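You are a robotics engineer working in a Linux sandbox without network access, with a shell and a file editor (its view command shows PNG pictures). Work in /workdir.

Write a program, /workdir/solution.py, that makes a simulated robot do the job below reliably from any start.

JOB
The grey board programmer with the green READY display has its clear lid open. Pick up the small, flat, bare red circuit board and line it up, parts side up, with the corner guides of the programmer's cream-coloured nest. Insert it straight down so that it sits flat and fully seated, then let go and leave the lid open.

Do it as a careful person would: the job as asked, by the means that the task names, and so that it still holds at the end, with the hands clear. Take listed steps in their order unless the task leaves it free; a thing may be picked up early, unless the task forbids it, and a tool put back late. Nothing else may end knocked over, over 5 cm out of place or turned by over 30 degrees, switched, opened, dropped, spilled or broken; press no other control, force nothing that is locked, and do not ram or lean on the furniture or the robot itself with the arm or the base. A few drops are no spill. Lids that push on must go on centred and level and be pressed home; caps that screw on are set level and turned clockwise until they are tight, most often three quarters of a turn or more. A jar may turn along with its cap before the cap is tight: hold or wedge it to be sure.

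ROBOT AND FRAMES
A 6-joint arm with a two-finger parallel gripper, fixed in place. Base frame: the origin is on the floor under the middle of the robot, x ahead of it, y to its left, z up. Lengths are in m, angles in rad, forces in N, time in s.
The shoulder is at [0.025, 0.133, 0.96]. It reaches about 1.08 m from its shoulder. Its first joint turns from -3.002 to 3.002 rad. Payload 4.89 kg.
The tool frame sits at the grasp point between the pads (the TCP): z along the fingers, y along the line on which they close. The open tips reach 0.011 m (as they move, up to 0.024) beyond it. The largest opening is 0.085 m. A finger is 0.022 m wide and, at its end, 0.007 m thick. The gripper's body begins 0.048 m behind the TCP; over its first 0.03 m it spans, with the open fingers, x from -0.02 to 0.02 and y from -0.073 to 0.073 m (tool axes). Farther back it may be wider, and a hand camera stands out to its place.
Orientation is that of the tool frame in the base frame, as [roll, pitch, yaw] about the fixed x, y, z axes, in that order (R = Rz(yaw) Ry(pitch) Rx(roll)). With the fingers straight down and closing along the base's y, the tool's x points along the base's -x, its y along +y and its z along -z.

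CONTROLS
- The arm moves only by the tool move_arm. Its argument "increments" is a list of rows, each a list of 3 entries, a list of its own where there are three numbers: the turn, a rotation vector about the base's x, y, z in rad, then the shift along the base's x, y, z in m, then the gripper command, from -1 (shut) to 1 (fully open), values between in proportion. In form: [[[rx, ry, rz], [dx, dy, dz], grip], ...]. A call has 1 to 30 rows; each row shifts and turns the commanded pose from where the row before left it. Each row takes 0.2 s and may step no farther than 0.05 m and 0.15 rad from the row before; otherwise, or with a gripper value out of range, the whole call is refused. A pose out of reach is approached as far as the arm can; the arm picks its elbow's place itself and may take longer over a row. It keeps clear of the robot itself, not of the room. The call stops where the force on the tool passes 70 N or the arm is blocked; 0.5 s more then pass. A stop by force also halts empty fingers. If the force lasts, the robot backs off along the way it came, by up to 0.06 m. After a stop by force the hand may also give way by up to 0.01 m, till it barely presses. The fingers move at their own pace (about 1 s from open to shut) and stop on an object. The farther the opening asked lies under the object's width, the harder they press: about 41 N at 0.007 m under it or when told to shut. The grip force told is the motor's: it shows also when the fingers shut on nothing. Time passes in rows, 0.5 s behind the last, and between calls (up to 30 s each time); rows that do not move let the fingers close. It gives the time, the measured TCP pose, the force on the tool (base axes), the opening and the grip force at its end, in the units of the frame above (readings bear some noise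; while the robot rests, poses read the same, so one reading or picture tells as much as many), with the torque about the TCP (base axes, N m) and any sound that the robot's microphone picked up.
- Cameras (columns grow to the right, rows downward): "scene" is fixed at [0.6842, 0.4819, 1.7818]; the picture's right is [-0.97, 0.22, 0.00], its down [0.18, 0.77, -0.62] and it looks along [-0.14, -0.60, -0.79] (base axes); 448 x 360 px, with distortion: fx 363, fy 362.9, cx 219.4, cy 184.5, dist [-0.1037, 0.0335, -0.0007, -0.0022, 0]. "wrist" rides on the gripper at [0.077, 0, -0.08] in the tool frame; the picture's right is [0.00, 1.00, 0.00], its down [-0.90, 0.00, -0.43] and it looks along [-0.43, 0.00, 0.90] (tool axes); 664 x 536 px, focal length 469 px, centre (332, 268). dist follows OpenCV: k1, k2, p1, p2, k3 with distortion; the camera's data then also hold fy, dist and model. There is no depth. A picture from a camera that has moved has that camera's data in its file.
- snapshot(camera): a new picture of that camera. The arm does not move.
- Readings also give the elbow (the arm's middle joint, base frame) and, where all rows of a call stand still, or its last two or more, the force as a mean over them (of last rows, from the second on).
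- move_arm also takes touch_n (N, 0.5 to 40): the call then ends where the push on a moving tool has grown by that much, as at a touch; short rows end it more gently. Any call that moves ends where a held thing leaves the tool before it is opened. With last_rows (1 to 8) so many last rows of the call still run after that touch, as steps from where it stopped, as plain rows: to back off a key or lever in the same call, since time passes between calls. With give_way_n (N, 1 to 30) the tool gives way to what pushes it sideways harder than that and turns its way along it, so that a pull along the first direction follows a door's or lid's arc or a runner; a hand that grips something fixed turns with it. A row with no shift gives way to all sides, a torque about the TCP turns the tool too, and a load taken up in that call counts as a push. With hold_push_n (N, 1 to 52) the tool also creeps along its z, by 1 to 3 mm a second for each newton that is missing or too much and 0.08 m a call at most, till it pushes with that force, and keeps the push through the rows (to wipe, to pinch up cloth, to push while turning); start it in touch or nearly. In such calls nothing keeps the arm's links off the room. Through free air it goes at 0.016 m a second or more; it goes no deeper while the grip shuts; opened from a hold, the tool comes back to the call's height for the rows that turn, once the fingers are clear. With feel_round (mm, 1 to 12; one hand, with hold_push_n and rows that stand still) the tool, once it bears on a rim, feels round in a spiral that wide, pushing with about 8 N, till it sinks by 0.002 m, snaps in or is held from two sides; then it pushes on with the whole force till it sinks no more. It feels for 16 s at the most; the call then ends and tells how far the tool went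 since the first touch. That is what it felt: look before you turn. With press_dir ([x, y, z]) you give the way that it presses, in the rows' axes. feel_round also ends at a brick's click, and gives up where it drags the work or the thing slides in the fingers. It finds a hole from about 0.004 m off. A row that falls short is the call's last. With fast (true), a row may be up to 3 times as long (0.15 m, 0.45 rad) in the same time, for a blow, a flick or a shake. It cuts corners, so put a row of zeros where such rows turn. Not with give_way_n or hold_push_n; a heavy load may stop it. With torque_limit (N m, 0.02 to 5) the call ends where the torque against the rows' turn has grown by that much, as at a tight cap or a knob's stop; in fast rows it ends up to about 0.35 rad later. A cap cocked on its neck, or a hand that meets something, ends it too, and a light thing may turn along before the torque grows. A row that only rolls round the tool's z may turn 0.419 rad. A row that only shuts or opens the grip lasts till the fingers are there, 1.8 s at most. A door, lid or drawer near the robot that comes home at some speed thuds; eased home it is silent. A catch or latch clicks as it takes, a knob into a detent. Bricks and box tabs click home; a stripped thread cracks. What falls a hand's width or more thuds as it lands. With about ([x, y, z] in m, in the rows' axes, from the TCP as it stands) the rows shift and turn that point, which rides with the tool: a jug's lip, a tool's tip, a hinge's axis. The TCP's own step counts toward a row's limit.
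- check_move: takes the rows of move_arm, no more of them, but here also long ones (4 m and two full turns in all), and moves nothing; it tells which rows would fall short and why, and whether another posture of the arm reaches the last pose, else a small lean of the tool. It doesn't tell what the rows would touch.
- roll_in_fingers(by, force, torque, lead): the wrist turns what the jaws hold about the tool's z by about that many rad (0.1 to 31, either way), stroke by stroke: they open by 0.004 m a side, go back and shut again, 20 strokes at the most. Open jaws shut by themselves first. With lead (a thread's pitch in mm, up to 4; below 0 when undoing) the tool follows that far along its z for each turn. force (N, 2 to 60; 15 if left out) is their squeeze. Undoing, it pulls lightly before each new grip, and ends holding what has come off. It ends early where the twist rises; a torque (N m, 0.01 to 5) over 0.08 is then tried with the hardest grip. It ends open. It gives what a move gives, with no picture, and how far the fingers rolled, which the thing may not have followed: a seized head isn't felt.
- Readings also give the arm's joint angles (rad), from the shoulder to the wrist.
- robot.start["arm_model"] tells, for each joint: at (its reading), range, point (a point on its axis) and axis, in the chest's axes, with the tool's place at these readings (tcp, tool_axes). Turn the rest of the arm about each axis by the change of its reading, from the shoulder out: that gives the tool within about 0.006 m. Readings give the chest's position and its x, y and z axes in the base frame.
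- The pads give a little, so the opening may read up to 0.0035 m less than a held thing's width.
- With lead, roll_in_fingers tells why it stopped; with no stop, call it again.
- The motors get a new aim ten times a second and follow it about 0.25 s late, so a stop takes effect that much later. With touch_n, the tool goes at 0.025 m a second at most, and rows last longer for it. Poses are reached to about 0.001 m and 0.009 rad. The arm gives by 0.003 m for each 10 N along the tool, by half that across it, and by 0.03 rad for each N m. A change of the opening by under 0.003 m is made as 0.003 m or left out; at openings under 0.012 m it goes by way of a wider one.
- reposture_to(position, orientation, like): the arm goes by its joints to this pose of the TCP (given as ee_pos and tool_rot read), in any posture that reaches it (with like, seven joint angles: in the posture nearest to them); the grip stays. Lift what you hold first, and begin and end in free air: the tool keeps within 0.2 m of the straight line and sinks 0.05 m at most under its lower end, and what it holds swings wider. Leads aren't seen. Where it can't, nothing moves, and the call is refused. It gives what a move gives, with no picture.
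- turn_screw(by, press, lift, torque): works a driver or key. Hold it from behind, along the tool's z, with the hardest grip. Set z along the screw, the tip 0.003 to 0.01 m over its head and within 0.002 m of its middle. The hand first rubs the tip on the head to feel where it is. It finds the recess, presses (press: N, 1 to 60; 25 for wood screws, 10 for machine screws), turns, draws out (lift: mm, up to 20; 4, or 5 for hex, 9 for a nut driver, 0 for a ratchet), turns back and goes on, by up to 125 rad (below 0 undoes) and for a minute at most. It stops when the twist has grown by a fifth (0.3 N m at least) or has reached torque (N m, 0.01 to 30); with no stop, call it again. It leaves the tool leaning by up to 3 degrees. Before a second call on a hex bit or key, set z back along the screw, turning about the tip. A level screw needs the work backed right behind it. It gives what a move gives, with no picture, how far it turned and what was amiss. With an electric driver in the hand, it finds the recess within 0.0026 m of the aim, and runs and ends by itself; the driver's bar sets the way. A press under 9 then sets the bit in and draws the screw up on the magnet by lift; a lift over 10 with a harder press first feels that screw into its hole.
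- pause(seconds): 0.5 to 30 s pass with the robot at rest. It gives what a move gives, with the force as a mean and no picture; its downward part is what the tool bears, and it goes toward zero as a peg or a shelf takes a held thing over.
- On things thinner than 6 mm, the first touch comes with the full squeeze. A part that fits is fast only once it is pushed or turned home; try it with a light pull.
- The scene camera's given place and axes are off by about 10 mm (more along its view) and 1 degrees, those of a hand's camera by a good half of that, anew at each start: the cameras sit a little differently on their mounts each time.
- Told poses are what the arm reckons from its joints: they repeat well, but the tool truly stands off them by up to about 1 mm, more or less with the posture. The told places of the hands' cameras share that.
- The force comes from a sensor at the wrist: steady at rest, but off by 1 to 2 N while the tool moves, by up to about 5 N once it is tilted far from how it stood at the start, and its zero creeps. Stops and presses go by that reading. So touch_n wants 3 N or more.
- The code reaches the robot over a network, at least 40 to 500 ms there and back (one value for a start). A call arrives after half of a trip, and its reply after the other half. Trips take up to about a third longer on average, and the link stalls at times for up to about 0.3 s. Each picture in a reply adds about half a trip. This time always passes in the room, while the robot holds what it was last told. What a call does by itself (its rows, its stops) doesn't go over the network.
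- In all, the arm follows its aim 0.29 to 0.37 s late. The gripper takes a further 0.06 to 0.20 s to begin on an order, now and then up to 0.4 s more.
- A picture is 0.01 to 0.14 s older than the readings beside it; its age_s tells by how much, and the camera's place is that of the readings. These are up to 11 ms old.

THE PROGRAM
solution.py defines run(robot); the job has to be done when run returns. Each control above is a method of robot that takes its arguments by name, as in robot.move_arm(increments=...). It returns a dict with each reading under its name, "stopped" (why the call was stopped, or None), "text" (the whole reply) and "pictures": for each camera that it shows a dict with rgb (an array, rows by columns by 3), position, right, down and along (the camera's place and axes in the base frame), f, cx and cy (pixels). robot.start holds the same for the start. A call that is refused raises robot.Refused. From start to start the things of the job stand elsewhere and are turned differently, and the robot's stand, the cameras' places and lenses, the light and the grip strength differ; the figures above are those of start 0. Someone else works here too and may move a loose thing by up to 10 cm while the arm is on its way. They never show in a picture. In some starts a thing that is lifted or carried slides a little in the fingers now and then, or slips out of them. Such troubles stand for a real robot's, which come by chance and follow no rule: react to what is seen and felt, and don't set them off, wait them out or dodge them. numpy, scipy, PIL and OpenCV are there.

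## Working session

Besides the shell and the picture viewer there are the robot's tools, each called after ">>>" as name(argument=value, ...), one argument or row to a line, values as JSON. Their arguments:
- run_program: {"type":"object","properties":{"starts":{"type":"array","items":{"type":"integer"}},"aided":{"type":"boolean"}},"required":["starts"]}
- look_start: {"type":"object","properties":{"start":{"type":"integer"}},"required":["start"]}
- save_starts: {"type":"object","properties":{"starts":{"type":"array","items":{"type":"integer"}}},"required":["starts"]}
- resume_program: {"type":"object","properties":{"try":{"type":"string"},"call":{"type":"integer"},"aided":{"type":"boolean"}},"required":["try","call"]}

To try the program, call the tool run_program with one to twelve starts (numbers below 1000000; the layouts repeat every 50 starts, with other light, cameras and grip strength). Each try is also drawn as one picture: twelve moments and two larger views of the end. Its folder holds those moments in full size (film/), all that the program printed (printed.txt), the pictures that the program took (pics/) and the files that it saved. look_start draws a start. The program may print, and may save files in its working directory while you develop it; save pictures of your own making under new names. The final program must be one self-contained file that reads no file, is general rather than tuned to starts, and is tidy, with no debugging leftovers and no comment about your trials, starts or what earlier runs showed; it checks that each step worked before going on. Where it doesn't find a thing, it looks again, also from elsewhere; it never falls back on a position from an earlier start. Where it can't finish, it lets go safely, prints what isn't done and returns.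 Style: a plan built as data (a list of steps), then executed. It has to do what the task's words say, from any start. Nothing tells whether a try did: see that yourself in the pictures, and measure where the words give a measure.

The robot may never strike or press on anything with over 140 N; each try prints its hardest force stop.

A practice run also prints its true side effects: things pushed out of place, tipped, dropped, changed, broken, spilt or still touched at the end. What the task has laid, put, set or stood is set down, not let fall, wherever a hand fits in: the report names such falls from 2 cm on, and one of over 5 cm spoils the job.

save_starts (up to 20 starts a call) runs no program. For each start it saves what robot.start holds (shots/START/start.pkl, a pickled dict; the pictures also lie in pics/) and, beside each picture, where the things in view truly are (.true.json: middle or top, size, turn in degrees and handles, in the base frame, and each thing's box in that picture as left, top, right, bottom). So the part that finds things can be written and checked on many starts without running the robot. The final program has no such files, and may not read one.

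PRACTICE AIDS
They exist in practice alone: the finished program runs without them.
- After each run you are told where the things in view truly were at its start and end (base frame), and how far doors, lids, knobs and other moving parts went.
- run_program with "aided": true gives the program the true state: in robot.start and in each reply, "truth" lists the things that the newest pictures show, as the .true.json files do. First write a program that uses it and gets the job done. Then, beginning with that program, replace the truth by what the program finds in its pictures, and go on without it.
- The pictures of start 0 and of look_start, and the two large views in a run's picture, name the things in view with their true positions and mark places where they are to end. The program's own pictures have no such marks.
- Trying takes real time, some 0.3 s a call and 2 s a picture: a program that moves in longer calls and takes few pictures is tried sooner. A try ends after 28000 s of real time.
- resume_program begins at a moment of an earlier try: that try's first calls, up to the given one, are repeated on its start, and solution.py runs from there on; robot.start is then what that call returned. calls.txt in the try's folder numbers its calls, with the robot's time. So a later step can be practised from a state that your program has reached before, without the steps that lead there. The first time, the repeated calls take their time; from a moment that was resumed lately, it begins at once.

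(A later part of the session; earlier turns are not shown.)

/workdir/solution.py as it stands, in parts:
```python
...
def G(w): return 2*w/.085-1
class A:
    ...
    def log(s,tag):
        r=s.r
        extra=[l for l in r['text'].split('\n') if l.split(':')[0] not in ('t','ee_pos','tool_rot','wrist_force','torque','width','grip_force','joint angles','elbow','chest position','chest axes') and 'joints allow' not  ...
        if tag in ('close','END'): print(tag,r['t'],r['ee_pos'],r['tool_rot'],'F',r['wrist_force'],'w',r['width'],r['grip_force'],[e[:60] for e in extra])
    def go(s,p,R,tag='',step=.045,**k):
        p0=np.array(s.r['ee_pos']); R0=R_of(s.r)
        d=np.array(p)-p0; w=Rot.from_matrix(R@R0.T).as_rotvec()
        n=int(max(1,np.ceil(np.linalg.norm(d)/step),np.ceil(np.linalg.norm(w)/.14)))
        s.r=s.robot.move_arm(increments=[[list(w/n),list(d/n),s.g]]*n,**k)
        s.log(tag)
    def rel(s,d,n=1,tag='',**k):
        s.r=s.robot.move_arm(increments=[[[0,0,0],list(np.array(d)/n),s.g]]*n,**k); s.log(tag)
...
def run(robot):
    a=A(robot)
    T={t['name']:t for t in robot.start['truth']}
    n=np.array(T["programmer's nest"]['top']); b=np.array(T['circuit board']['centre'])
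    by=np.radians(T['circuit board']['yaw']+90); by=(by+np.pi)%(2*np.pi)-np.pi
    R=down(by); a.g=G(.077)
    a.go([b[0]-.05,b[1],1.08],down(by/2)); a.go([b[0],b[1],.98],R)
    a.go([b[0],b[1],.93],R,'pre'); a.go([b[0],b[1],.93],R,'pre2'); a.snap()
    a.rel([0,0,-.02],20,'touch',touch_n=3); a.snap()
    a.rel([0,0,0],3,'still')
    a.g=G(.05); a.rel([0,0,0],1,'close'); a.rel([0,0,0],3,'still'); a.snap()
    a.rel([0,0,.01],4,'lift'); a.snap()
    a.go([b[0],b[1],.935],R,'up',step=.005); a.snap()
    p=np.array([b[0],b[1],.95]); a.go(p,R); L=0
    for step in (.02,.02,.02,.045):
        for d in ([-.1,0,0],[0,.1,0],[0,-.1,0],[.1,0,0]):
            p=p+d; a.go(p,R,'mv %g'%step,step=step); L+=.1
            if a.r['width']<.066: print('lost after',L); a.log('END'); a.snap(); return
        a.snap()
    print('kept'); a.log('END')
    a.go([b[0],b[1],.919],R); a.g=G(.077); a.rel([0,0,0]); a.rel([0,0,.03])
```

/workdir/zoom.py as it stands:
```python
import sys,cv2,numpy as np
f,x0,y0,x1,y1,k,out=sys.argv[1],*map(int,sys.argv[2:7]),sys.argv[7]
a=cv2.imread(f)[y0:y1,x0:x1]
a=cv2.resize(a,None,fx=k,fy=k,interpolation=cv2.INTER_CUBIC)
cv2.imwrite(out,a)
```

>>> run_program(
  starts=[7,1,5,9,12,13,17,52,53],
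  aided=true,
)

```text
start 7: the program ran to its end; ended at 35 s after 25 calls; force stops 0; side effects: none; picture: runs/008_start7/film.png
truly, at the start (base frame, m): circuit board middle [0.822, -0.064, 0.906], turned -34.0 degrees; programmer's nest top [0.747, -0.3, 0.942], turned -90.0 degrees
truly, at the end (base frame, m): circuit board middle [0.733, -0.019, 0.908], turned -32.0 degrees; programmer's nest top [0.747, -0.3, 0.942], turned -90.0 degrees; board test button middle [0.708, -0.004, 0.911], slid to -0.0 (shut 0.0, open 0.0); display lens middle [0.73, -0.08, 0.904], turned -90.0 degrees; white probe lead middle [0.795, 0.185, 0.905]; board programmer middle [0.735, -0.3, 0.927], turned -90.0 degrees; programmer lid middle [0.82, -0.3, 1.008], turned to 105.0 degrees (shut 0.0, open 105.0); flash button middle [0.677, -0.343, 0.943], slid to -0.0 (shut 0.0, open 0.002); grey printed turbine body middle [1.101, -0.022, 0.921], turned -91.0 degrees; antistatic tray middle [0.93, -0.365, 0.906], turned -90.0 degrees; flow meter middle [0.888, 0.317, 0.932], turned 61.0 degrees; cutting mat middle [0.948, 0.298, 0.901], turned -90.0 degrees; thread cap middle [1.035, -0.32, 0.905], turned -90.0 degrees; hand pump plunger middle [0.766, -0.46, 1.022], slid to -0.0 (shut 0.0, open 0.035)
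truly, parts that move: programmer lid turns from 0 (shut) to 105 (open) degrees: 105 at the start, 105 to 105 on the way, 105 at the end; ribbed union nut turns from 0 (shut) to 360 (open) degrees: -0 at the start, -0 to -0 on the way, -0 at the end; flash button slides from 0 (shut) to 2 (open) mm: -0 at the start, -0 to -0 on the way, -0 at the end; board test button slides from 0 (shut) to 0 (open) mm: -0 at the start, -0 to -0 on the way, -0 at the end; grey union nut turns from 0 (shut) to 360 (open) degrees: 0 at the start, 0 to 0 on the way, 0 at the end; hand pump plunger slides from 0 (shut) to 35 (open) mm: -0 at the start, -0 to -0 on the way, -0 at the end
close 14.4 [0.8216, -0.0637, 0.919] [3.14, 0.0, -2.159] F [-2.9, 2.5, 6.5] w 0.0696 30.2 ['mean force: [-1.84, 1.42, 4.79]']
lost after 0.7
END 34.7 [0.7221, -0.0384, 0.9498] [3.136, 0.003, -2.161] F [0.0, 0.0, -0.2] w 0.0504 0.0 ['stopped in row 5: the held thing left the tool; the commande']

start 1: the program ran to its end; ended at 23 s after 18 calls; force stops 0; side effects: none; picture: runs/008_start1/film.png
truly, at the start (base frame, m): circuit board middle [0.767, 0.153, 0.906], turned 48.0 degrees; programmer's nest top [0.747, -0.2, 0.942], turned -90.0 degrees; probe lead plug middle [0.77, 0.271, 0.905], turned 76.0 degrees; printed meter cover middle [0.765, 0.523, 0.928], turned 2.0 degrees
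truly, at the end (base frame, m): circuit board middle [0.693, 0.13, 0.906], turned 67.0 degrees; programmer's nest top [0.747, -0.2, 0.942], turned -90.0 degrees; board test button middle [0.683, 0.104, 0.911], slid to -0.0 (shut 0.0, open 0.0); display lens middle [0.73, 0.02, 0.904], turned -90.0 degrees; white probe lead middle [0.796, 0.285, 0.905]; four-pin plug middle [0.867, 0.101, 0.905], turned 20.0 degrees; white pressure sensor middle [0.903, 0.151, 0.922], turned 0.0 degrees; machined brass turbine body middle [0.926, 0.182, 0.921], turned 0.0 degrees; four-core sensor lead middle [0.918, 0.105, 0.908]; black sensor lead middle [0.939, 0.249, 0.91]; brass pressure sensor middle [0.92, 0.302, 0.915], turned -2.0 degrees; ribbed union nut middle [0.97, 0.194, 0.922], turned to -0.0 degrees (shut 0.0, open 360.0); white temperature probe middle [0.953, 0.29, 0.914], turned -2.0 degrees; grey sensor manifold middle [0.939, 0.327, 0.918], turned -2.0 degrees; brass check valve middle [0.805, 0.45, 0.925], turned 95.0 degrees; flow meter middle [0.888, 0.416, 0.932], turned 61.0 degrees
truly, parts that move: ribbed union nut turns from 0 (shut) to 360 (open) degrees: -0 at the start, -0 to -0 on the way, -0 at the end; grey union nut turns from 0 (shut) to 360 (open) degrees: 0 at the start, 0 to 0 on the way, 0 at the end; board test button slides from 0 (shut) to 0 (open) mm: -0 at the start, -0 to -0 on the way, -0 at the end
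close 15.3 [0.7673, 0.1522, 0.9232] [3.141, 0.0, -0.733] F [-4.4, -3.5, 13.1] w 0.0516 4.2 ['mean force: [-3.4, -2.43, 9.12]']
lost after 0.1
END 23.1 [0.6673, 0.1535, 0.9499] [-3.14, -0.001, -0.733] F [-0.4, 0.2, 0.1] w 0.0512 0.0 []

start 5: the program ran to its end; ended at 25 s after 18 calls; force stops 0; side effects: none; picture: runs/008_start5/film.png
truly, at the start (base frame, m): circuit board middle [0.857, 0.052, 0.906], turned 27.0 degrees; programmer's nest top [0.847, -0.25, 0.942], turned -90.0 degrees
truly, at the end (base frame, m): circuit board middle [0.795, 0.084, 0.906], turned 47.0 degrees; programmer's nest top [0.847, -0.25, 0.942], turned -90.0 degrees; board test button middle [0.775, 0.063, 0.911], slid to -0.0 (shut 0.0, open 0.0); display lens middle [0.83, -0.03, 0.904], turned -90.0 degrees; four-pin plug middle [0.967, 0.051, 0.905], turned 20.0 degrees; white probe lead middle [0.896, 0.235, 0.905]; four-core sensor lead middle [1.018, 0.055, 0.908]; board programmer middle [0.835, -0.25, 0.927], turned -90.0 degrees; programmer lid middle [0.92, -0.25, 1.008], turned to 105.0 degrees (shut 0.0, open 105.0); cutting mat middle [1.048, 0.348, 0.901], turned -90.0 degrees
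truly, parts that move: programmer lid turns from 0 (shut) to 105 (open) degrees: 105 at the start, 105 to 105 on the way, 105 at the end; board test button slides from 0 (shut) to 0 (open) mm: -0 at the start, -0 to -0 on the way, -0 at the end
close 16.6 [0.8562, 0.0508, 0.9233] [3.141, 0.002, -1.108] F [-4.9, -2.3, 11.9] w 0.0513 3.6 ['mean force: [-3.66, -1.54, 7.88]']
lost after 0.1
END 24.8 [0.7561, 0.0523, 0.9501] [3.141, 0.002, -1.099] F [-0.2, 0.8, 0.9] w 0.0513 0.1 []

start 9: the program ran to its end; ended at 26 s after 19 calls; force stops 0; side effects: none; picture: runs/008_start9/film.png
truly, at the start (base frame, m): circuit board middle [0.866, -0.045, 0.906], turned 135.0 degrees; programmer's nest top [0.797, -0.25, 0.942], turned -90.0 degrees; probe lead plug middle [0.82, 0.221, 0.905], turned 76.0 degrees; white probe lead middle [0.846, 0.235, 0.905]
truly, at the end (base frame, m): circuit board middle [0.758, 0.062, 0.906], turned 137.0 degrees; programmer's nest top [0.797, -0.25, 0.942], turned -90.0 degrees; board test button middle [0.779, 0.043, 0.911], slid to -0.0 (shut 0.0, open 0.0); display lens middle [0.78, -0.03, 0.904], turned -90.0 degrees; four-pin plug middle [0.917, 0.051, 0.905], turned 20.0 degrees; white probe lead middle [0.846, 0.235, 0.905]; four-core sensor lead middle [0.968, 0.055, 0.908]; board programmer middle [0.785, -0.25, 0.927], turned -90.0 degrees; programmer lid middle [0.87, -0.25, 1.008], turned to 105.0 degrees (shut 0.0, open 105.0); cutting mat middle [0.998, 0.348, 0.901], turned -90.0 degrees; antistatic tray middle [0.98, -0.315, 0.906], turned -90.0 degrees
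truly, parts that move: programmer lid turns from 0 (shut) to 105 (open) degrees: 105 at the start, 105 to 105 on the way, 105 at the end; hand pump plunger slides from 0 (shut) to 35 (open) mm: -0 at the start, -0 to -0 on the way, -0 at the end; board test button slides from 0 (shut) to 0 (open) mm: -0 at the start, -0 to -0 on the way, -0 at the end; red vent tap turns from 0 (shut) to 90 (open) degrees: 90 at the start, 90 to 90 on the way, 90 at the end
close 14.9 [0.8665, -0.0447, 0.9199] [-3.14, 0.002, 0.784] F [-1.2, -0.1, 5.6] w 0.0691 35.7 ['mean force: [-0.49, -0.22, 3.94]']
lost after 0.2
END 25.5 [0.7662, 0.0556, 0.9498] [3.138, -0.003, 0.783] F [0.4, -0.2, -0.4] w 0.0504 0.1 ['stopped in row 6: the held thing left the tool; the commande']

start 12: the program ran to its end; ended at 49 s after 39 calls; force stops 0; side effects: none; picture: runs/008_start12/film.png
truly, at the start (base frame, m): circuit board middle [0.852, -0.012, 0.906], turned -34.0 degrees; programmer's nest top [0.747, -0.25, 0.942], turned -90.0 degrees; flash button middle [0.677, -0.293, 0.943], slid to -0.0 (shut 0.0, open 0.002); programmer lid middle [0.82, -0.25, 1.008], turned to 105.0 degrees (shut 0.0, open 105.0); board programmer middle [0.735, -0.25, 0.927], turned -90.0 degrees; display lens middle [0.73, -0.03, 0.904], turned -90.0 degrees; hand pump plunger middle [0.766, -0.41, 1.022], slid to -0.0 (shut 0.0, open 0.035); four-pin plug middle [0.867, 0.051, 0.905], turned 20.0 degrees; air proof tester middle [0.73, -0.45, 0.942], turned -90.0 degrees; red vent tap middle [0.722, -0.492, 0.953], turned to 90.0 degrees (shut 0.0, open 90.0); brass port plug middle [0.766, -0.484, 0.96], turned -90.0 degrees
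truly, at the end (base frame, m): circuit board middle [0.851, -0.013, 0.906], turned -34.0 degrees; board test button middle [0.827, 0.003, 0.911], slid to -0.0 (shut 0.0, open 0.0); four-pin plug middle [0.867, 0.051, 0.905], turned 20.0 degrees; four-core sensor lead middle [0.918, 0.055, 0.908]; white pressure sensor middle [0.903, 0.101, 0.922], turned 0.0 degrees; display lens middle [0.73, -0.03, 0.904], turned -90.0 degrees; machined brass turbine body middle [0.926, 0.132, 0.921], turned 0.0 degrees; grey printed turbine body middle [1.101, 0.028, 0.921], turned -91.0 degrees; white probe lead middle [0.796, 0.235, 0.905]; board programmer middle [0.735, -0.25, 0.927], turned -90.0 degrees; antistatic tray middle [0.93, -0.315, 0.906], turned -90.0 degrees; thread cap middle [1.035, -0.27, 0.905], turned -90.0 degrees; thread cap middle [1.047, -0.31, 0.905], turned -90.0 degrees; cutting mat middle [0.948, 0.348, 0.901], turned -90.0 degrees; thread cap middle [1.035, -0.35, 0.905], turned -90.0 degrees; display lens middle [1.131, -0.297, 0.901], turned -84.0 degrees
truly, parts that move: flash button slides from 0 (shut) to 2 (open) mm: -0 at the start, -0 to -0 on the way, -0 at the end; programmer lid turns from 0 (shut) to 105 (open) degrees: 105 at the start, 105 to 105 on the way, 105 at the end; hand pump plunger slides from 0 (shut) to 35 (open) mm: -0 at the start, -0 to -0 on the way, -0 at the end; red vent tap turns from 0 (shut) to 90 (open) degrees: 90 at the start, 90 to 90 on the way, 90 at the end; board test button slides from 0 (shut) to 0 (open) mm: -0 at the start, -0 to -0 on the way, -0 at the end
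close 12.7 [0.8518, -0.0112, 0.9196] [-3.136, 0.003, -2.164] F [-3.6, 1.3, 6.8] w 0.0697 30.1 ['mean force: [-3.02, 1.22, 5.45]']
kept
END 46.3 [0.853, -0.0116, 0.95] [3.14, 0.0, -2.163] F [-0.1, 0.4, -0.3] w 0.0697 29.6 []

start 13: the program ran to its end; ended at 20 s after 18 calls; force stops 0; side effects: none; picture: runs/008_start13/film.png
truly, at the start (base frame, m): circuit board middle [0.835, 0.111, 0.906], turned -104.0 degrees; programmer's nest top [0.797, -0.25, 0.942], turned -90.0 degrees; display lens middle [0.78, -0.03, 0.904], turned -90.0 degrees
truly, at the end (base frame, m): circuit board middle [0.744, 0.099, 0.906], turned -103.0 degrees; programmer's nest top [0.797, -0.25, 0.942], turned -90.0 degrees; board test button middle [0.751, 0.127, 0.911], slid to -0.0 (shut 0.0, open 0.0); display lens middle [0.78, -0.03, 0.904], turned -90.0 degrees; white probe lead middle [0.845, 0.235, 0.905]; four-pin plug middle [0.917, 0.052, 0.905], turned 20.0 degrees; white pressure sensor middle [0.953, 0.101, 0.922], turned 0.0 degrees; machined brass turbine body middle [0.976, 0.132, 0.921], turned 0.0 degrees; four-core sensor lead middle [0.968, 0.055, 0.908]; black sensor lead middle [0.989, 0.2, 0.91]; brass pressure sensor middle [0.97, 0.252, 0.915], turned -2.0 degrees; ribbed union nut middle [1.02, 0.144, 0.922], turned to 0.0 degrees (shut 0.0, open 360.0); white temperature probe middle [1.003, 0.24, 0.914], turned -2.0 degrees; pressure sensor plug middle [1.025, 0.165, 0.905], turned 146.0 degrees; grey sensor manifold middle [0.989, 0.277, 0.918], turned -2.0 degrees; flow meter middle [0.938, 0.367, 0.932], turned 61.0 degrees
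truly, parts that move: ribbed union nut turns from 0 (shut) to 360 (open) degrees: 0 at the start, 0 to 0 on the way, 0 at the end; grey union nut turns from 0 (shut) to 360 (open) degrees: 0 at the start, 0 to 0 on the way, 0 at the end; board test button slides from 0 (shut) to 0 (open) mm: -0 at the start, -0 to -0 on the way, -0 at the end
close 12.7 [0.8356, 0.1098, 0.9205] [3.141, 0.002, 2.897] F [-0.9, -0.9, 4.9] w 0.0694 37.7 ['mean force: [-0.72, -0.77, 3.7]']
lost after 0.1
END 19.6 [0.7347, 0.1109, 0.95] [-3.14, 0.001, 2.897] F [0.4, 0.1, 0.0] w 0.0503 0.1 ['stopped in row 5: the held thing left the tool; the commande']

start 17: the program ran to its end; ended at 59 s after 39 calls; force stops 0; side effects: none; picture: runs/008_start17/film.png
truly, at the start (base frame, m): circuit board middle [0.771, -0.007, 0.906], turned 170.0 degrees; programmer's nest top [0.797, -0.3, 0.942], turned -90.0 degrees; flash button middle [0.727, -0.343, 0.943], slid to -0.0 (shut 0.0, open 0.002); hand pump plunger middle [0.816, -0.46, 1.022], slid to -0.0 (shut 0.0, open 0.035); board programmer middle [0.785, -0.3, 0.927], turned -90.0 degrees; red vent tap middle [0.772, -0.542, 0.953], turned to 90.0 degrees (shut 0.0, open 90.0)
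truly, at the end (base frame, m): circuit board middle [0.771, -0.007, 0.906], turned 170.0 degrees; board test button middle [0.799, -0.012, 0.911], slid to -0.0 (shut 0.0, open 0.0); display lens middle [0.78, -0.08, 0.904], turned -90.0 degrees; four-pin plug middle [0.917, 0.001, 0.905], turned 20.0 degrees; white pressure sensor middle [0.953, 0.051, 0.922], turned 0.0 degrees; four-core sensor lead middle [0.968, 0.005, 0.908]; white probe lead middle [0.846, 0.185, 0.905]; machined brass turbine body middle [0.976, 0.082, 0.921], turned 0.0 degrees; ribbed union nut middle [1.02, 0.094, 0.922], turned to -0.0 degrees (shut 0.0, open 360.0); black sensor lead middle [0.989, 0.149, 0.91]; pressure sensor plug middle [1.025, 0.115, 0.905], turned 146.0 degrees; brass pressure sensor middle [0.97, 0.202, 0.915], turned -2.0 degrees; board programmer middle [0.785, -0.3, 0.927], turned -90.0 degrees; white temperature probe middle [1.003, 0.19, 0.914], turned -2.0 degrees; programmer lid middle [0.87, -0.3, 1.008], turned to 105.0 degrees (shut 0.0, open 105.0); grey sensor manifold middle [0.989, 0.227, 0.918], turned -2.0 degrees
truly, parts that move: flash button slides from 0 (shut) to 2 (open) mm: -0 at the start, -0 to -0 on the way, -0 at the end; hand pump plunger slides from 0 (shut) to 35 (open) mm: -0 at the start, -0 to -0 on the way, -0 at the end; red vent tap turns from 0 (shut) to 90 (open) degrees: 90 at the start, 90 to 90 on the way, 90 at the end; programmer lid turns from 0 (shut) to 105 (open) degrees: 105 at the start, 105 to 105 on the way, 105 at the end; ribbed union nut turns from 0 (shut) to 360 (open) degrees: -0 at the start, -0 to -0 on the way, -0 at the end; board test button slides from 0 (shut) to 0 (open) mm: -0 at the start, -0 to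 -0 on the way, -0 at the end
close 15.8 [0.7714, -0.0072, 0.9192] [-3.142, -0.002, 1.398] F [-1.2, -0.4, 6.3] w 0.0696 40.7 ['mean force: [-1.15, -0.31, 5.2]']
kept
END 54.6 [0.7715, -0.0072, 0.9499] [-3.136, 0.0, 1.394] F [-0.7, -0.6, 0.4] w 0.0696 40.8 []

start 52: the program ran to its end; ended at 32 s after 24 calls; force stops 0; side effects: none; picture: runs/008_start52/film.png
truly, at the start (base frame, m): circuit board middle [0.849, -0.104, 0.906], turned -63.0 degrees; programmer's nest top [0.797, -0.3, 0.942], turned -90.0 degrees
truly, at the end (base frame, m): circuit board middle [0.753, -0.034, 0.908], turned -61.0 degrees; programmer's nest top [0.797, -0.3, 0.942], turned -90.0 degrees; board test button middle [0.739, -0.009, 0.911], slid to -0.0 (shut 0.0, open 0.0); display lens middle [0.78, -0.08, 0.904], turned -90.0 degrees; four-pin plug middle [0.917, 0.001, 0.905], turned 20.0 degrees; white pressure sensor middle [0.953, 0.051, 0.922], turned 0.0 degrees; white probe lead middle [0.846, 0.185, 0.905]; four-core sensor lead middle [0.968, 0.005, 0.908]; machined brass turbine body middle [0.976, 0.082, 0.921], turned 0.0 degrees; black sensor lead middle [0.989, 0.149, 0.91]; ribbed union nut middle [1.02, 0.094, 0.922], turned to -0.0 degrees (shut 0.0, open 360.0); board programmer middle [0.785, -0.3, 0.927], turned -90.0 degrees; brass pressure sensor middle [0.97, 0.202, 0.915], turned -2.0 degrees; white temperature probe middle [1.003, 0.19, 0.914], turned -2.0 degrees; programmer lid middle [0.87, -0.3, 1.008], turned to 105.0 degrees (shut 0.0, open 105.0); grey sensor manifold middle [0.989, 0.227, 0.918], turned -2.0 degrees
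truly, parts that move: programmer lid turns from 0 (shut) to 105 (open) degrees: 105 at the start, 105 to 105 on the way, 105 at the end; flash button slides from 0 (shut) to 2 (open) mm: -0 at the start, -0 to -0 on the way, -0 at the end; ribbed union nut turns from 0 (shut) to 360 (open) degrees: -0 at the start, -0 to -0 on the way, -0 at the end; hand pump plunger slides from 0 (shut) to 35 (open) mm: -0 at the start, -0 to -0 on the way, -0 at the end; board test button slides from 0 (shut) to 0 (open) mm: -0 at the start, -0 to -0 on the way, -0 at the end
close 15.0 [0.8495, -0.1035, 0.9197] [3.141, 0.0, -2.674] F [-0.1, -0.2, 5.8] w 0.0697 37.4 ['mean force: [-0.05, 0.6, 4.98]']
lost after 0.6
END 32.0 [0.7492, -0.0049, 0.9507] [3.138, -0.005, -2.669] F [-0.1, 0.0, 1.6] w 0.0504 0.1 ['stopped in row 6: the held thing left the tool; the commande']

start 53: the program ran to its end; ended at 51 s after 39 calls; force stops 0; side effects: none; picture: runs/008_start53/film.png
truly, at the start (base frame, m): circuit board middle [0.809, 0.068, 0.906], turned -107.0 degrees; programmer's nest top [0.797, -0.3, 0.942], turned -90.0 degrees
truly, at the end (base frame, m): circuit board middle [0.809, 0.068, 0.906], turned -107.0 degrees; programmer's nest top [0.797, -0.3, 0.942], turned -90.0 degrees; board test button middle [0.817, 0.095, 0.911], slid to -0.0 (shut 0.0, open 0.0); probe lead plug middle [0.82, 0.171, 0.905], turned 76.0 degrees; four-pin plug middle [0.917, 0.001, 0.905], turned 20.0 degrees; white probe lead middle [0.846, 0.185, 0.905]; white pressure sensor middle [0.953, 0.051, 0.922], turned 0.0 degrees; display lens middle [0.78, -0.08, 0.904], turned -90.0 degrees; machined brass turbine body middle [0.976, 0.082, 0.921], turned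 0.0 degrees; four-core sensor lead middle [0.968, 0.005, 0.908]; black sensor lead middle [0.989, 0.149, 0.91]; brass pressure sensor middle [0.97, 0.202, 0.915], turned -2.0 degrees; ribbed union nut middle [1.02, 0.094, 0.922], turned to -0.0 degrees (shut 0.0, open 360.0); white temperature probe middle [1.003, 0.19, 0.914], turned -2.0 degrees; grey sensor manifold middle [0.989, 0.227, 0.918], turned -2.0 degrees; grey union nut middle [1.032, 0.229, 0.918], turned to 0.0 degrees (shut 0.0, open 360.0)
truly, parts that move: ribbed union nut turns from 0 (shut) to 360 (open) degrees: -0 at the start, -0 to -0 on the way, -0 at the end; grey union nut turns from 0 (shut) to 360 (open) degrees: 0 at the start, 0 to 0 on the way, 0 at the end; board test button slides from 0 (shut) to 0 (open) mm: -0 at the start, -0 to -0 on the way, -0 at the end
close 12.5 [0.8092, 0.0689, 0.9193] [-3.141, 0.002, 2.843] F [-0.8, 1.0, 4.3] w 0.0695 28.3 ['mean force: [-0.22, 1.2, 3.37]']
kept
END 47.4 [0.8096, 0.0687, 0.9495] [-3.138, -0.005, 2.851] F [-0.7, -0.4, -1.4] w 0.0695 28.0 []
```

```bash
cd /workdir; python3 - <<'E'
s=open('/workdir/solution.py').read()
i=s.index("    p=np.array([b[0],b[1],.95])")
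s=s[:i]+'''    import cv2
    def patches():
        g=cv2.cvtColor(robot.snapshot(camera='wrist')['pictures']['wrist']['rgb'],cv2.COLOR_RGB2GRAY).astype(np.float32)
        return g
    g0=patches()
    def shift(g):
        out=[]
        for (y0,y1,x0,x1) in ((325,365,205,275),(335,420,415,465),(435,465,230,300)):
            W=np.eye(2,3,dtype=np.float32); W[:,2]=(x0,y0)
            try: cv2.findTransformECC(g0[y0:y1,x0:x1],g,W,cv2.MOTION_TRANSLATION,(3,50,1e-5),None,3); out+=[W[0,2]-x0,W[1,2]-y0]
            except cv2.error: out+=[99,99]
        return np.round(out,1)
    p=np.array([b[0],b[1],.935]); L=0
    for d in [[-.02,0,0]]*5+[[0,.02,0]]*5+[[0,-.02,0]]*5+[[.02,0,0]]*5:
        p=p+d; a.go(p,R,step=.01); L+=.02
        print(round(L,2),a.r['t'],a.r['width'],a.r['grip_force'],shift(patches()))
        if a.r['width']<.066: print('lost after',L); a.log('END'); return
    a.go([b[0],b[1],.919],R); a.g=G(.077); a.rel([0,0,0]); a.rel([0,0,.03])
'''
open('/workdir/solution.py','w').write(s)
E
```

```text
(no output)
```

>>> run_program(
  starts=[3,13,9],
  aided=true,
)

```text
start 3: the program ran to its end; ended at 49 s after 59 calls; force stops 0; side effects: none; picture: runs/009_start3/film.png
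truly, at the start (base frame, m): circuit board middle [0.809, 0.068, 0.906], turned -107.0 degrees; programmer's nest top [0.797, -0.3, 0.942], turned -90.0 degrees
truly, at the end (base frame, m): circuit board middle [0.808, 0.068, 0.906], turned -107.0 degrees; programmer's nest top [0.797, -0.3, 0.942], turned -90.0 degrees; board test button middle [0.817, 0.095, 0.911], slid to -0.0 (shut 0.0, open 0.0); four-pin plug middle [0.917, 0.001, 0.905], turned 20.0 degrees; white probe lead middle [0.846, 0.185, 0.905]; white pressure sensor middle [0.953, 0.051, 0.922], turned 0.0 degrees; display lens middle [0.78, -0.08, 0.904], turned -90.0 degrees; machined brass turbine body middle [0.976, 0.082, 0.921], turned 0.0 degrees; four-core sensor lead middle [0.968, 0.005, 0.908]; black sensor lead middle [0.989, 0.149, 0.91]; brass pressure sensor middle [0.97, 0.202, 0.915], turned -2.0 degrees; ribbed union nut middle [1.02, 0.094, 0.922], turned to -0.0 degrees (shut 0.0, open 360.0); white temperature probe middle [1.003, 0.19, 0.914], turned -2.0 degrees; grey sensor manifold middle [0.989, 0.227, 0.918], turned -2.0 degrees; grey union nut middle [1.032, 0.229, 0.918], turned to 0.0 degrees (shut 0.0, open 360.0); brass check valve middle [0.855, 0.35, 0.925], turned 95.0 degrees
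truly, parts that move: ribbed union nut turns from 0 (shut) to 360 (open) degrees: -0 at the start, -0 to -0 on the way, -0 at the end; grey union nut turns from 0 (shut) to 360 (open) degrees: 0 at the start, 0 to 0 on the way, 0 at the end; board test button slides from 0 (shut) to 0 (open) mm: -0 at the start, -0 to -0 on the way, -0 at the end
close 12.7 [0.8091, 0.068, 0.9198] [-3.142, 0.0, 2.838] F [-0.8, -0.1, 5.0] w 0.0696 44.9 ['mean force: [-0.49, 0.09, 4.21]']
0.02 18.5 0.0696 44.9 [-0.  -0.  -0.   0.   2.9 -3. ]
0.04 20.0 0.0696 44.9 [ 0.  -0.  -0.   0.   3.6 -3.5]
0.06 21.4 0.0696 44.5 [-0.  -0.  -0.  -0.   4.4 -3.1]
0.08 22.7 0.0696 44.8 [ 0.  -0.  -0.  -0.   7.5  0. ]
0.1 24.2 0.0696 44.6 [ 0.  -0.  -0.  -0.  11.5 -0.4]
0.12 25.6 0.0696 44.6 [ 0.  -0.  -0.  -0.   2.6  5.8]
0.14 27.1 0.0696 44.9 [ 0.  -0.  -0.   0.  -5.1  4.1]
0.16 28.6 0.0696 45.2 [ -0.   -0.   -0.    0.  -12.6   6.9]
0.18 30.0 0.0696 44.8 [ -0.   -0.   -0.   -0.  -19.5   8.6]
0.2 31.4 0.0696 44.1 [ -0.   -0.   -0.    0.  -22.5   8.7]
0.22 32.9 0.0696 45.0 [  0.   -0.   -0.   -0.  -21.3   8.7]
0.24 34.4 0.0696 44.5 [  0.   -0.   -0.   -0.  -14.3   8. ]
0.26 35.9 0.0696 44.7 [ 0.  -0.  -0.   0.  -1.4  5.6]
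0.28 37.1 0.0696 44.6 [ 0.  -0.  -0.   0.   0.4  0. ]
0.3 38.6 0.0696 45.1 [ 0.  -0.  -0.  -0.   9.6  3.5]
0.32 39.9 0.0696 44.7 [ 0.1 -0.  -0.  -0.   6.7 -0.9]
0.34 41.3 0.0696 44.2 [ 0.  -0.  -0.   0.   4.3 -2.1]
0.36 42.6 0.0696 44.9 [ 0.  -0.  -0.   0.   3.7 -2.5]
0.38 44.1 0.0696 44.5 [ 0.1 -0.  -0.   0.   4.2 -3. ]
0.4 45.6 0.0696 44.7 [ 0.1 -0.  -0.   0.   1.4 -2.5]

start 13: the program ran to its end; ended at 19 s after 18 calls; force stops 0; side effects: none; picture: runs/009_start13/film.png
truly, at the start (base frame, m): circuit board middle [0.835, 0.111, 0.906], turned -104.0 degrees; programmer's nest top [0.797, -0.25, 0.942], turned -90.0 degrees; display lens middle [0.78, -0.03, 0.904], turned -90.0 degrees
truly, at the end (base frame, m): circuit board middle [0.77, 0.096, 0.906], turned -123.0 degrees; programmer's nest top [0.797, -0.25, 0.942], turned -90.0 degrees; board test button middle [0.785, 0.12, 0.911], slid to -0.0 (shut 0.0, open 0.0); four-pin plug middle [0.917, 0.052, 0.905], turned 20.0 degrees; white probe lead middle [0.845, 0.235, 0.905]; white pressure sensor middle [0.953, 0.101, 0.922], turned 0.0 degrees; machined brass turbine body middle [0.976, 0.132, 0.921], turned 0.0 degrees; four-core sensor lead middle [0.968, 0.055, 0.908]; black sensor lead middle [0.989, 0.2, 0.91]; brass pressure sensor middle [0.97, 0.252, 0.915], turned -2.0 degrees; ribbed union nut middle [1.02, 0.144, 0.922], turned to 0.0 degrees (shut 0.0, open 360.0); pressure sensor plug middle [1.025, 0.165, 0.905], turned 146.0 degrees; white temperature probe middle [1.003, 0.24, 0.914], turned -2.0 degrees; grey sensor manifold middle [0.989, 0.277, 0.918], turned -2.0 degrees; grey union nut middle [1.031, 0.28, 0.918], turned to 0.0 degrees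 (shut 0.0, open 360.0); flow meter middle [0.938, 0.367, 0.932], turned 61.0 degrees
truly, parts that move: ribbed union nut turns from 0 (shut) to 360 (open) degrees: 0 at the start, 0 to 0 on the way, 0 at the end; grey union nut turns from 0 (shut) to 360 (open) degrees: 0 at the start, 0 to 0 on the way, 0 at the end; board test button slides from 0 (shut) to 0 (open) mm: -0 at the start, -0 to -0 on the way, -0 at the end
close 13.4 [0.8356, 0.1109, 0.9253] [3.142, 0.007, 2.897] F [-0.1, 0.2, 2.1] w 0.0476 0.9 ['mean force: [-1.24, 0.03, 8.75]', 'stopped in row 1: the held thing left the tool; the commande']
0.02 19.0 0.0503 0.1 [0.5 3.6 0.6 3.8 1.9 4.8]
lost after 0.02
END 19.0 [0.8145, 0.1106, 0.9348] [3.14, -0.002, 2.897] F [0.5, 0.4, -0.2] w 0.0503 0.1 []

start 9: the program ran to its end; ended at 31 s after 28 calls; force stops 0; side effects: none; picture: runs/009_start9/film.png
truly, at the start (base frame, m): circuit board middle [0.866, -0.045, 0.906], turned 135.0 degrees; programmer's nest top [0.797, -0.25, 0.942], turned -90.0 degrees; probe lead plug middle [0.82, 0.221, 0.905], turned 76.0 degrees; white probe lead middle [0.846, 0.235, 0.905]
truly, at the end (base frame, m): circuit board middle [0.757, -0.024, 0.908], turned 140.0 degrees; programmer's nest top [0.797, -0.25, 0.942], turned -90.0 degrees; board test button middle [0.779, -0.042, 0.914], slid to -0.0 (shut 0.0, open 0.0); display lens middle [0.78, -0.03, 0.904], turned -90.0 degrees; four-pin plug middle [0.917, 0.051, 0.905], turned 20.0 degrees; four-core sensor lead middle [0.968, 0.055, 0.908]; board programmer middle [0.785, -0.25, 0.927], turned -90.0 degrees; programmer lid middle [0.87, -0.25, 1.008], turned to 105.0 degrees (shut 0.0, open 105.0); white probe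 lead middle [0.846, 0.235, 0.905]; antistatic tray middle [0.98, -0.315, 0.906], turned -90.0 degrees; hand pump plunger middle [0.816, -0.41, 1.022], slid to -0.0 (shut 0.0, open 0.035); air proof tester middle [0.78, -0.45, 0.942], turned -90.0 degrees; cutting mat middle [0.998, 0.348, 0.901], turned -90.0 degrees
truly, parts that move: programmer lid turns from 0 (shut) to 105 (open) degrees: 105 at the start, 105 to 105 on the way, 105 at the end; hand pump plunger slides from 0 (shut) to 35 (open) mm: -0 at the start, -0 to -0 on the way, -0 at the end; board test button slides from 0 (shut) to 0 (open) mm: -0 at the start, -0 to -0 on the way, -0 at the end; red vent tap turns from 0 (shut) to 90 (open) degrees: 90 at the start, 90 to 90 on the way, 90 at the end
close 14.9 [0.8665, -0.0447, 0.9199] [-3.14, 0.002, 0.784] F [-1.2, -0.1, 5.6] w 0.0691 35.7 ['mean force: [-0.49, -0.22, 3.94]']
0.02 21.8 0.0691 35.4 [ 0.1  0.  -0.1  0.2 -0.1 -0. ]
0.04 23.3 0.0691 35.5 [ 0.   0.1 -0.1  0.1 -0.2 -0. ]
0.06 25.1 0.0691 36.0 [ 0.1 -0.2 -0.   0.1 -0.2 -0. ]
0.08 26.9 0.0691 36.1 [ 0.   0.2 -0.   0.1 -0.2 -0. ]
0.1 28.6 0.0691 35.9 [ 0.2 -0.3 -0.   0.1  0.2 -0.1]
0.12 30.2 0.0504 0.1 [99 99 99 99 99 99]
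lost after 0.12000000000000001
END 30.2 [0.766, -0.025, 0.9346] [3.141, -0.003, 0.793] F [0.5, -0.4, -0.1] w 0.0504 0.1 ['stopped in row 3: the held thing left the tool; the commande']
```

```bash
cd /workdir; cat > rect0.py <<'E'
import json,numpy as np,cv2
from scipy.spatial.transform import Rotation as Rot
P='runs/004_start0/pics/'
dt=np.array([-3.689,-5.857,-1.458])*1e-3; dr=np.radians([.19155,.19795,-.99686])
def rect(k,c,yaw,hu,hv,res):
    j=json.load(open(P+k+'_wrist.json')); R=np.array([j['right'],j['down'],j['along']]).T
    p=np.array(j['position'])+R@dt; R=R@Rot.from_rotvec(dr).as_matrix()
    u,v=np.meshgrid(np.arange(-hu,hu,res),np.arange(hv,-hv,-res))
    X=np.stack([u,v,0*u],-1)@Rot.from_euler('z',yaw,degrees=True).as_matrix().T+c
    q=(X-p)@R; uv=(q[...,:2]/q[...,2:]*469.3+[331.5,267.5]).astype(np.float32)
    im=cv2.remap(cv2.imread(P+k+'_wrist.png'),uv[...,0],uv[...,1],cv2.INTER_CUBIC)
    for t in np.arange(-.1,.11,.01):
        x=int(round((t+hu)/res)); y=int(round((hv-t)/res))
        cv2.line(im,(x,0),(x,12),(0,255,255)); cv2.putText(im,'%d'%round(t*1e3),(x+2,24),0,.4,(0,255,255))
        cv2.line(im,(0,y),(12,y),(0,255,255)); cv2.putText(im,'%d'%round(t*1e3),(14,y+4),0,.4,(0,255,255))
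    return im
a=rect('009',[.7976,-.1997,.939],-89.6,.08,.1,.0002)
b=rect('026',[.907,-.015,.9036],136,.04,.05,.0001)
cv2.imwrite('/tmp/a.png',np.hstack([a,b]))
E
python3 rect0.py; python3 zoom.py shots/9/pics/000_scene.png 300 0 448 200 5 /tmp/b1.png;  python3 zoom.py shots/2/pics/000_scene.png 140 0 270 100 10 /tmp/b2.png; python3 -c "
import cv2,numpy as np
cv2.imwrite('/tmp/b.png',cv2.resize(np.hstack([cv2.imread('/tmp/b1.png'),cv2.imread('/tmp/b2.png')]),None,fx=.6,fy=.6))"
```

```text
(no output)
```

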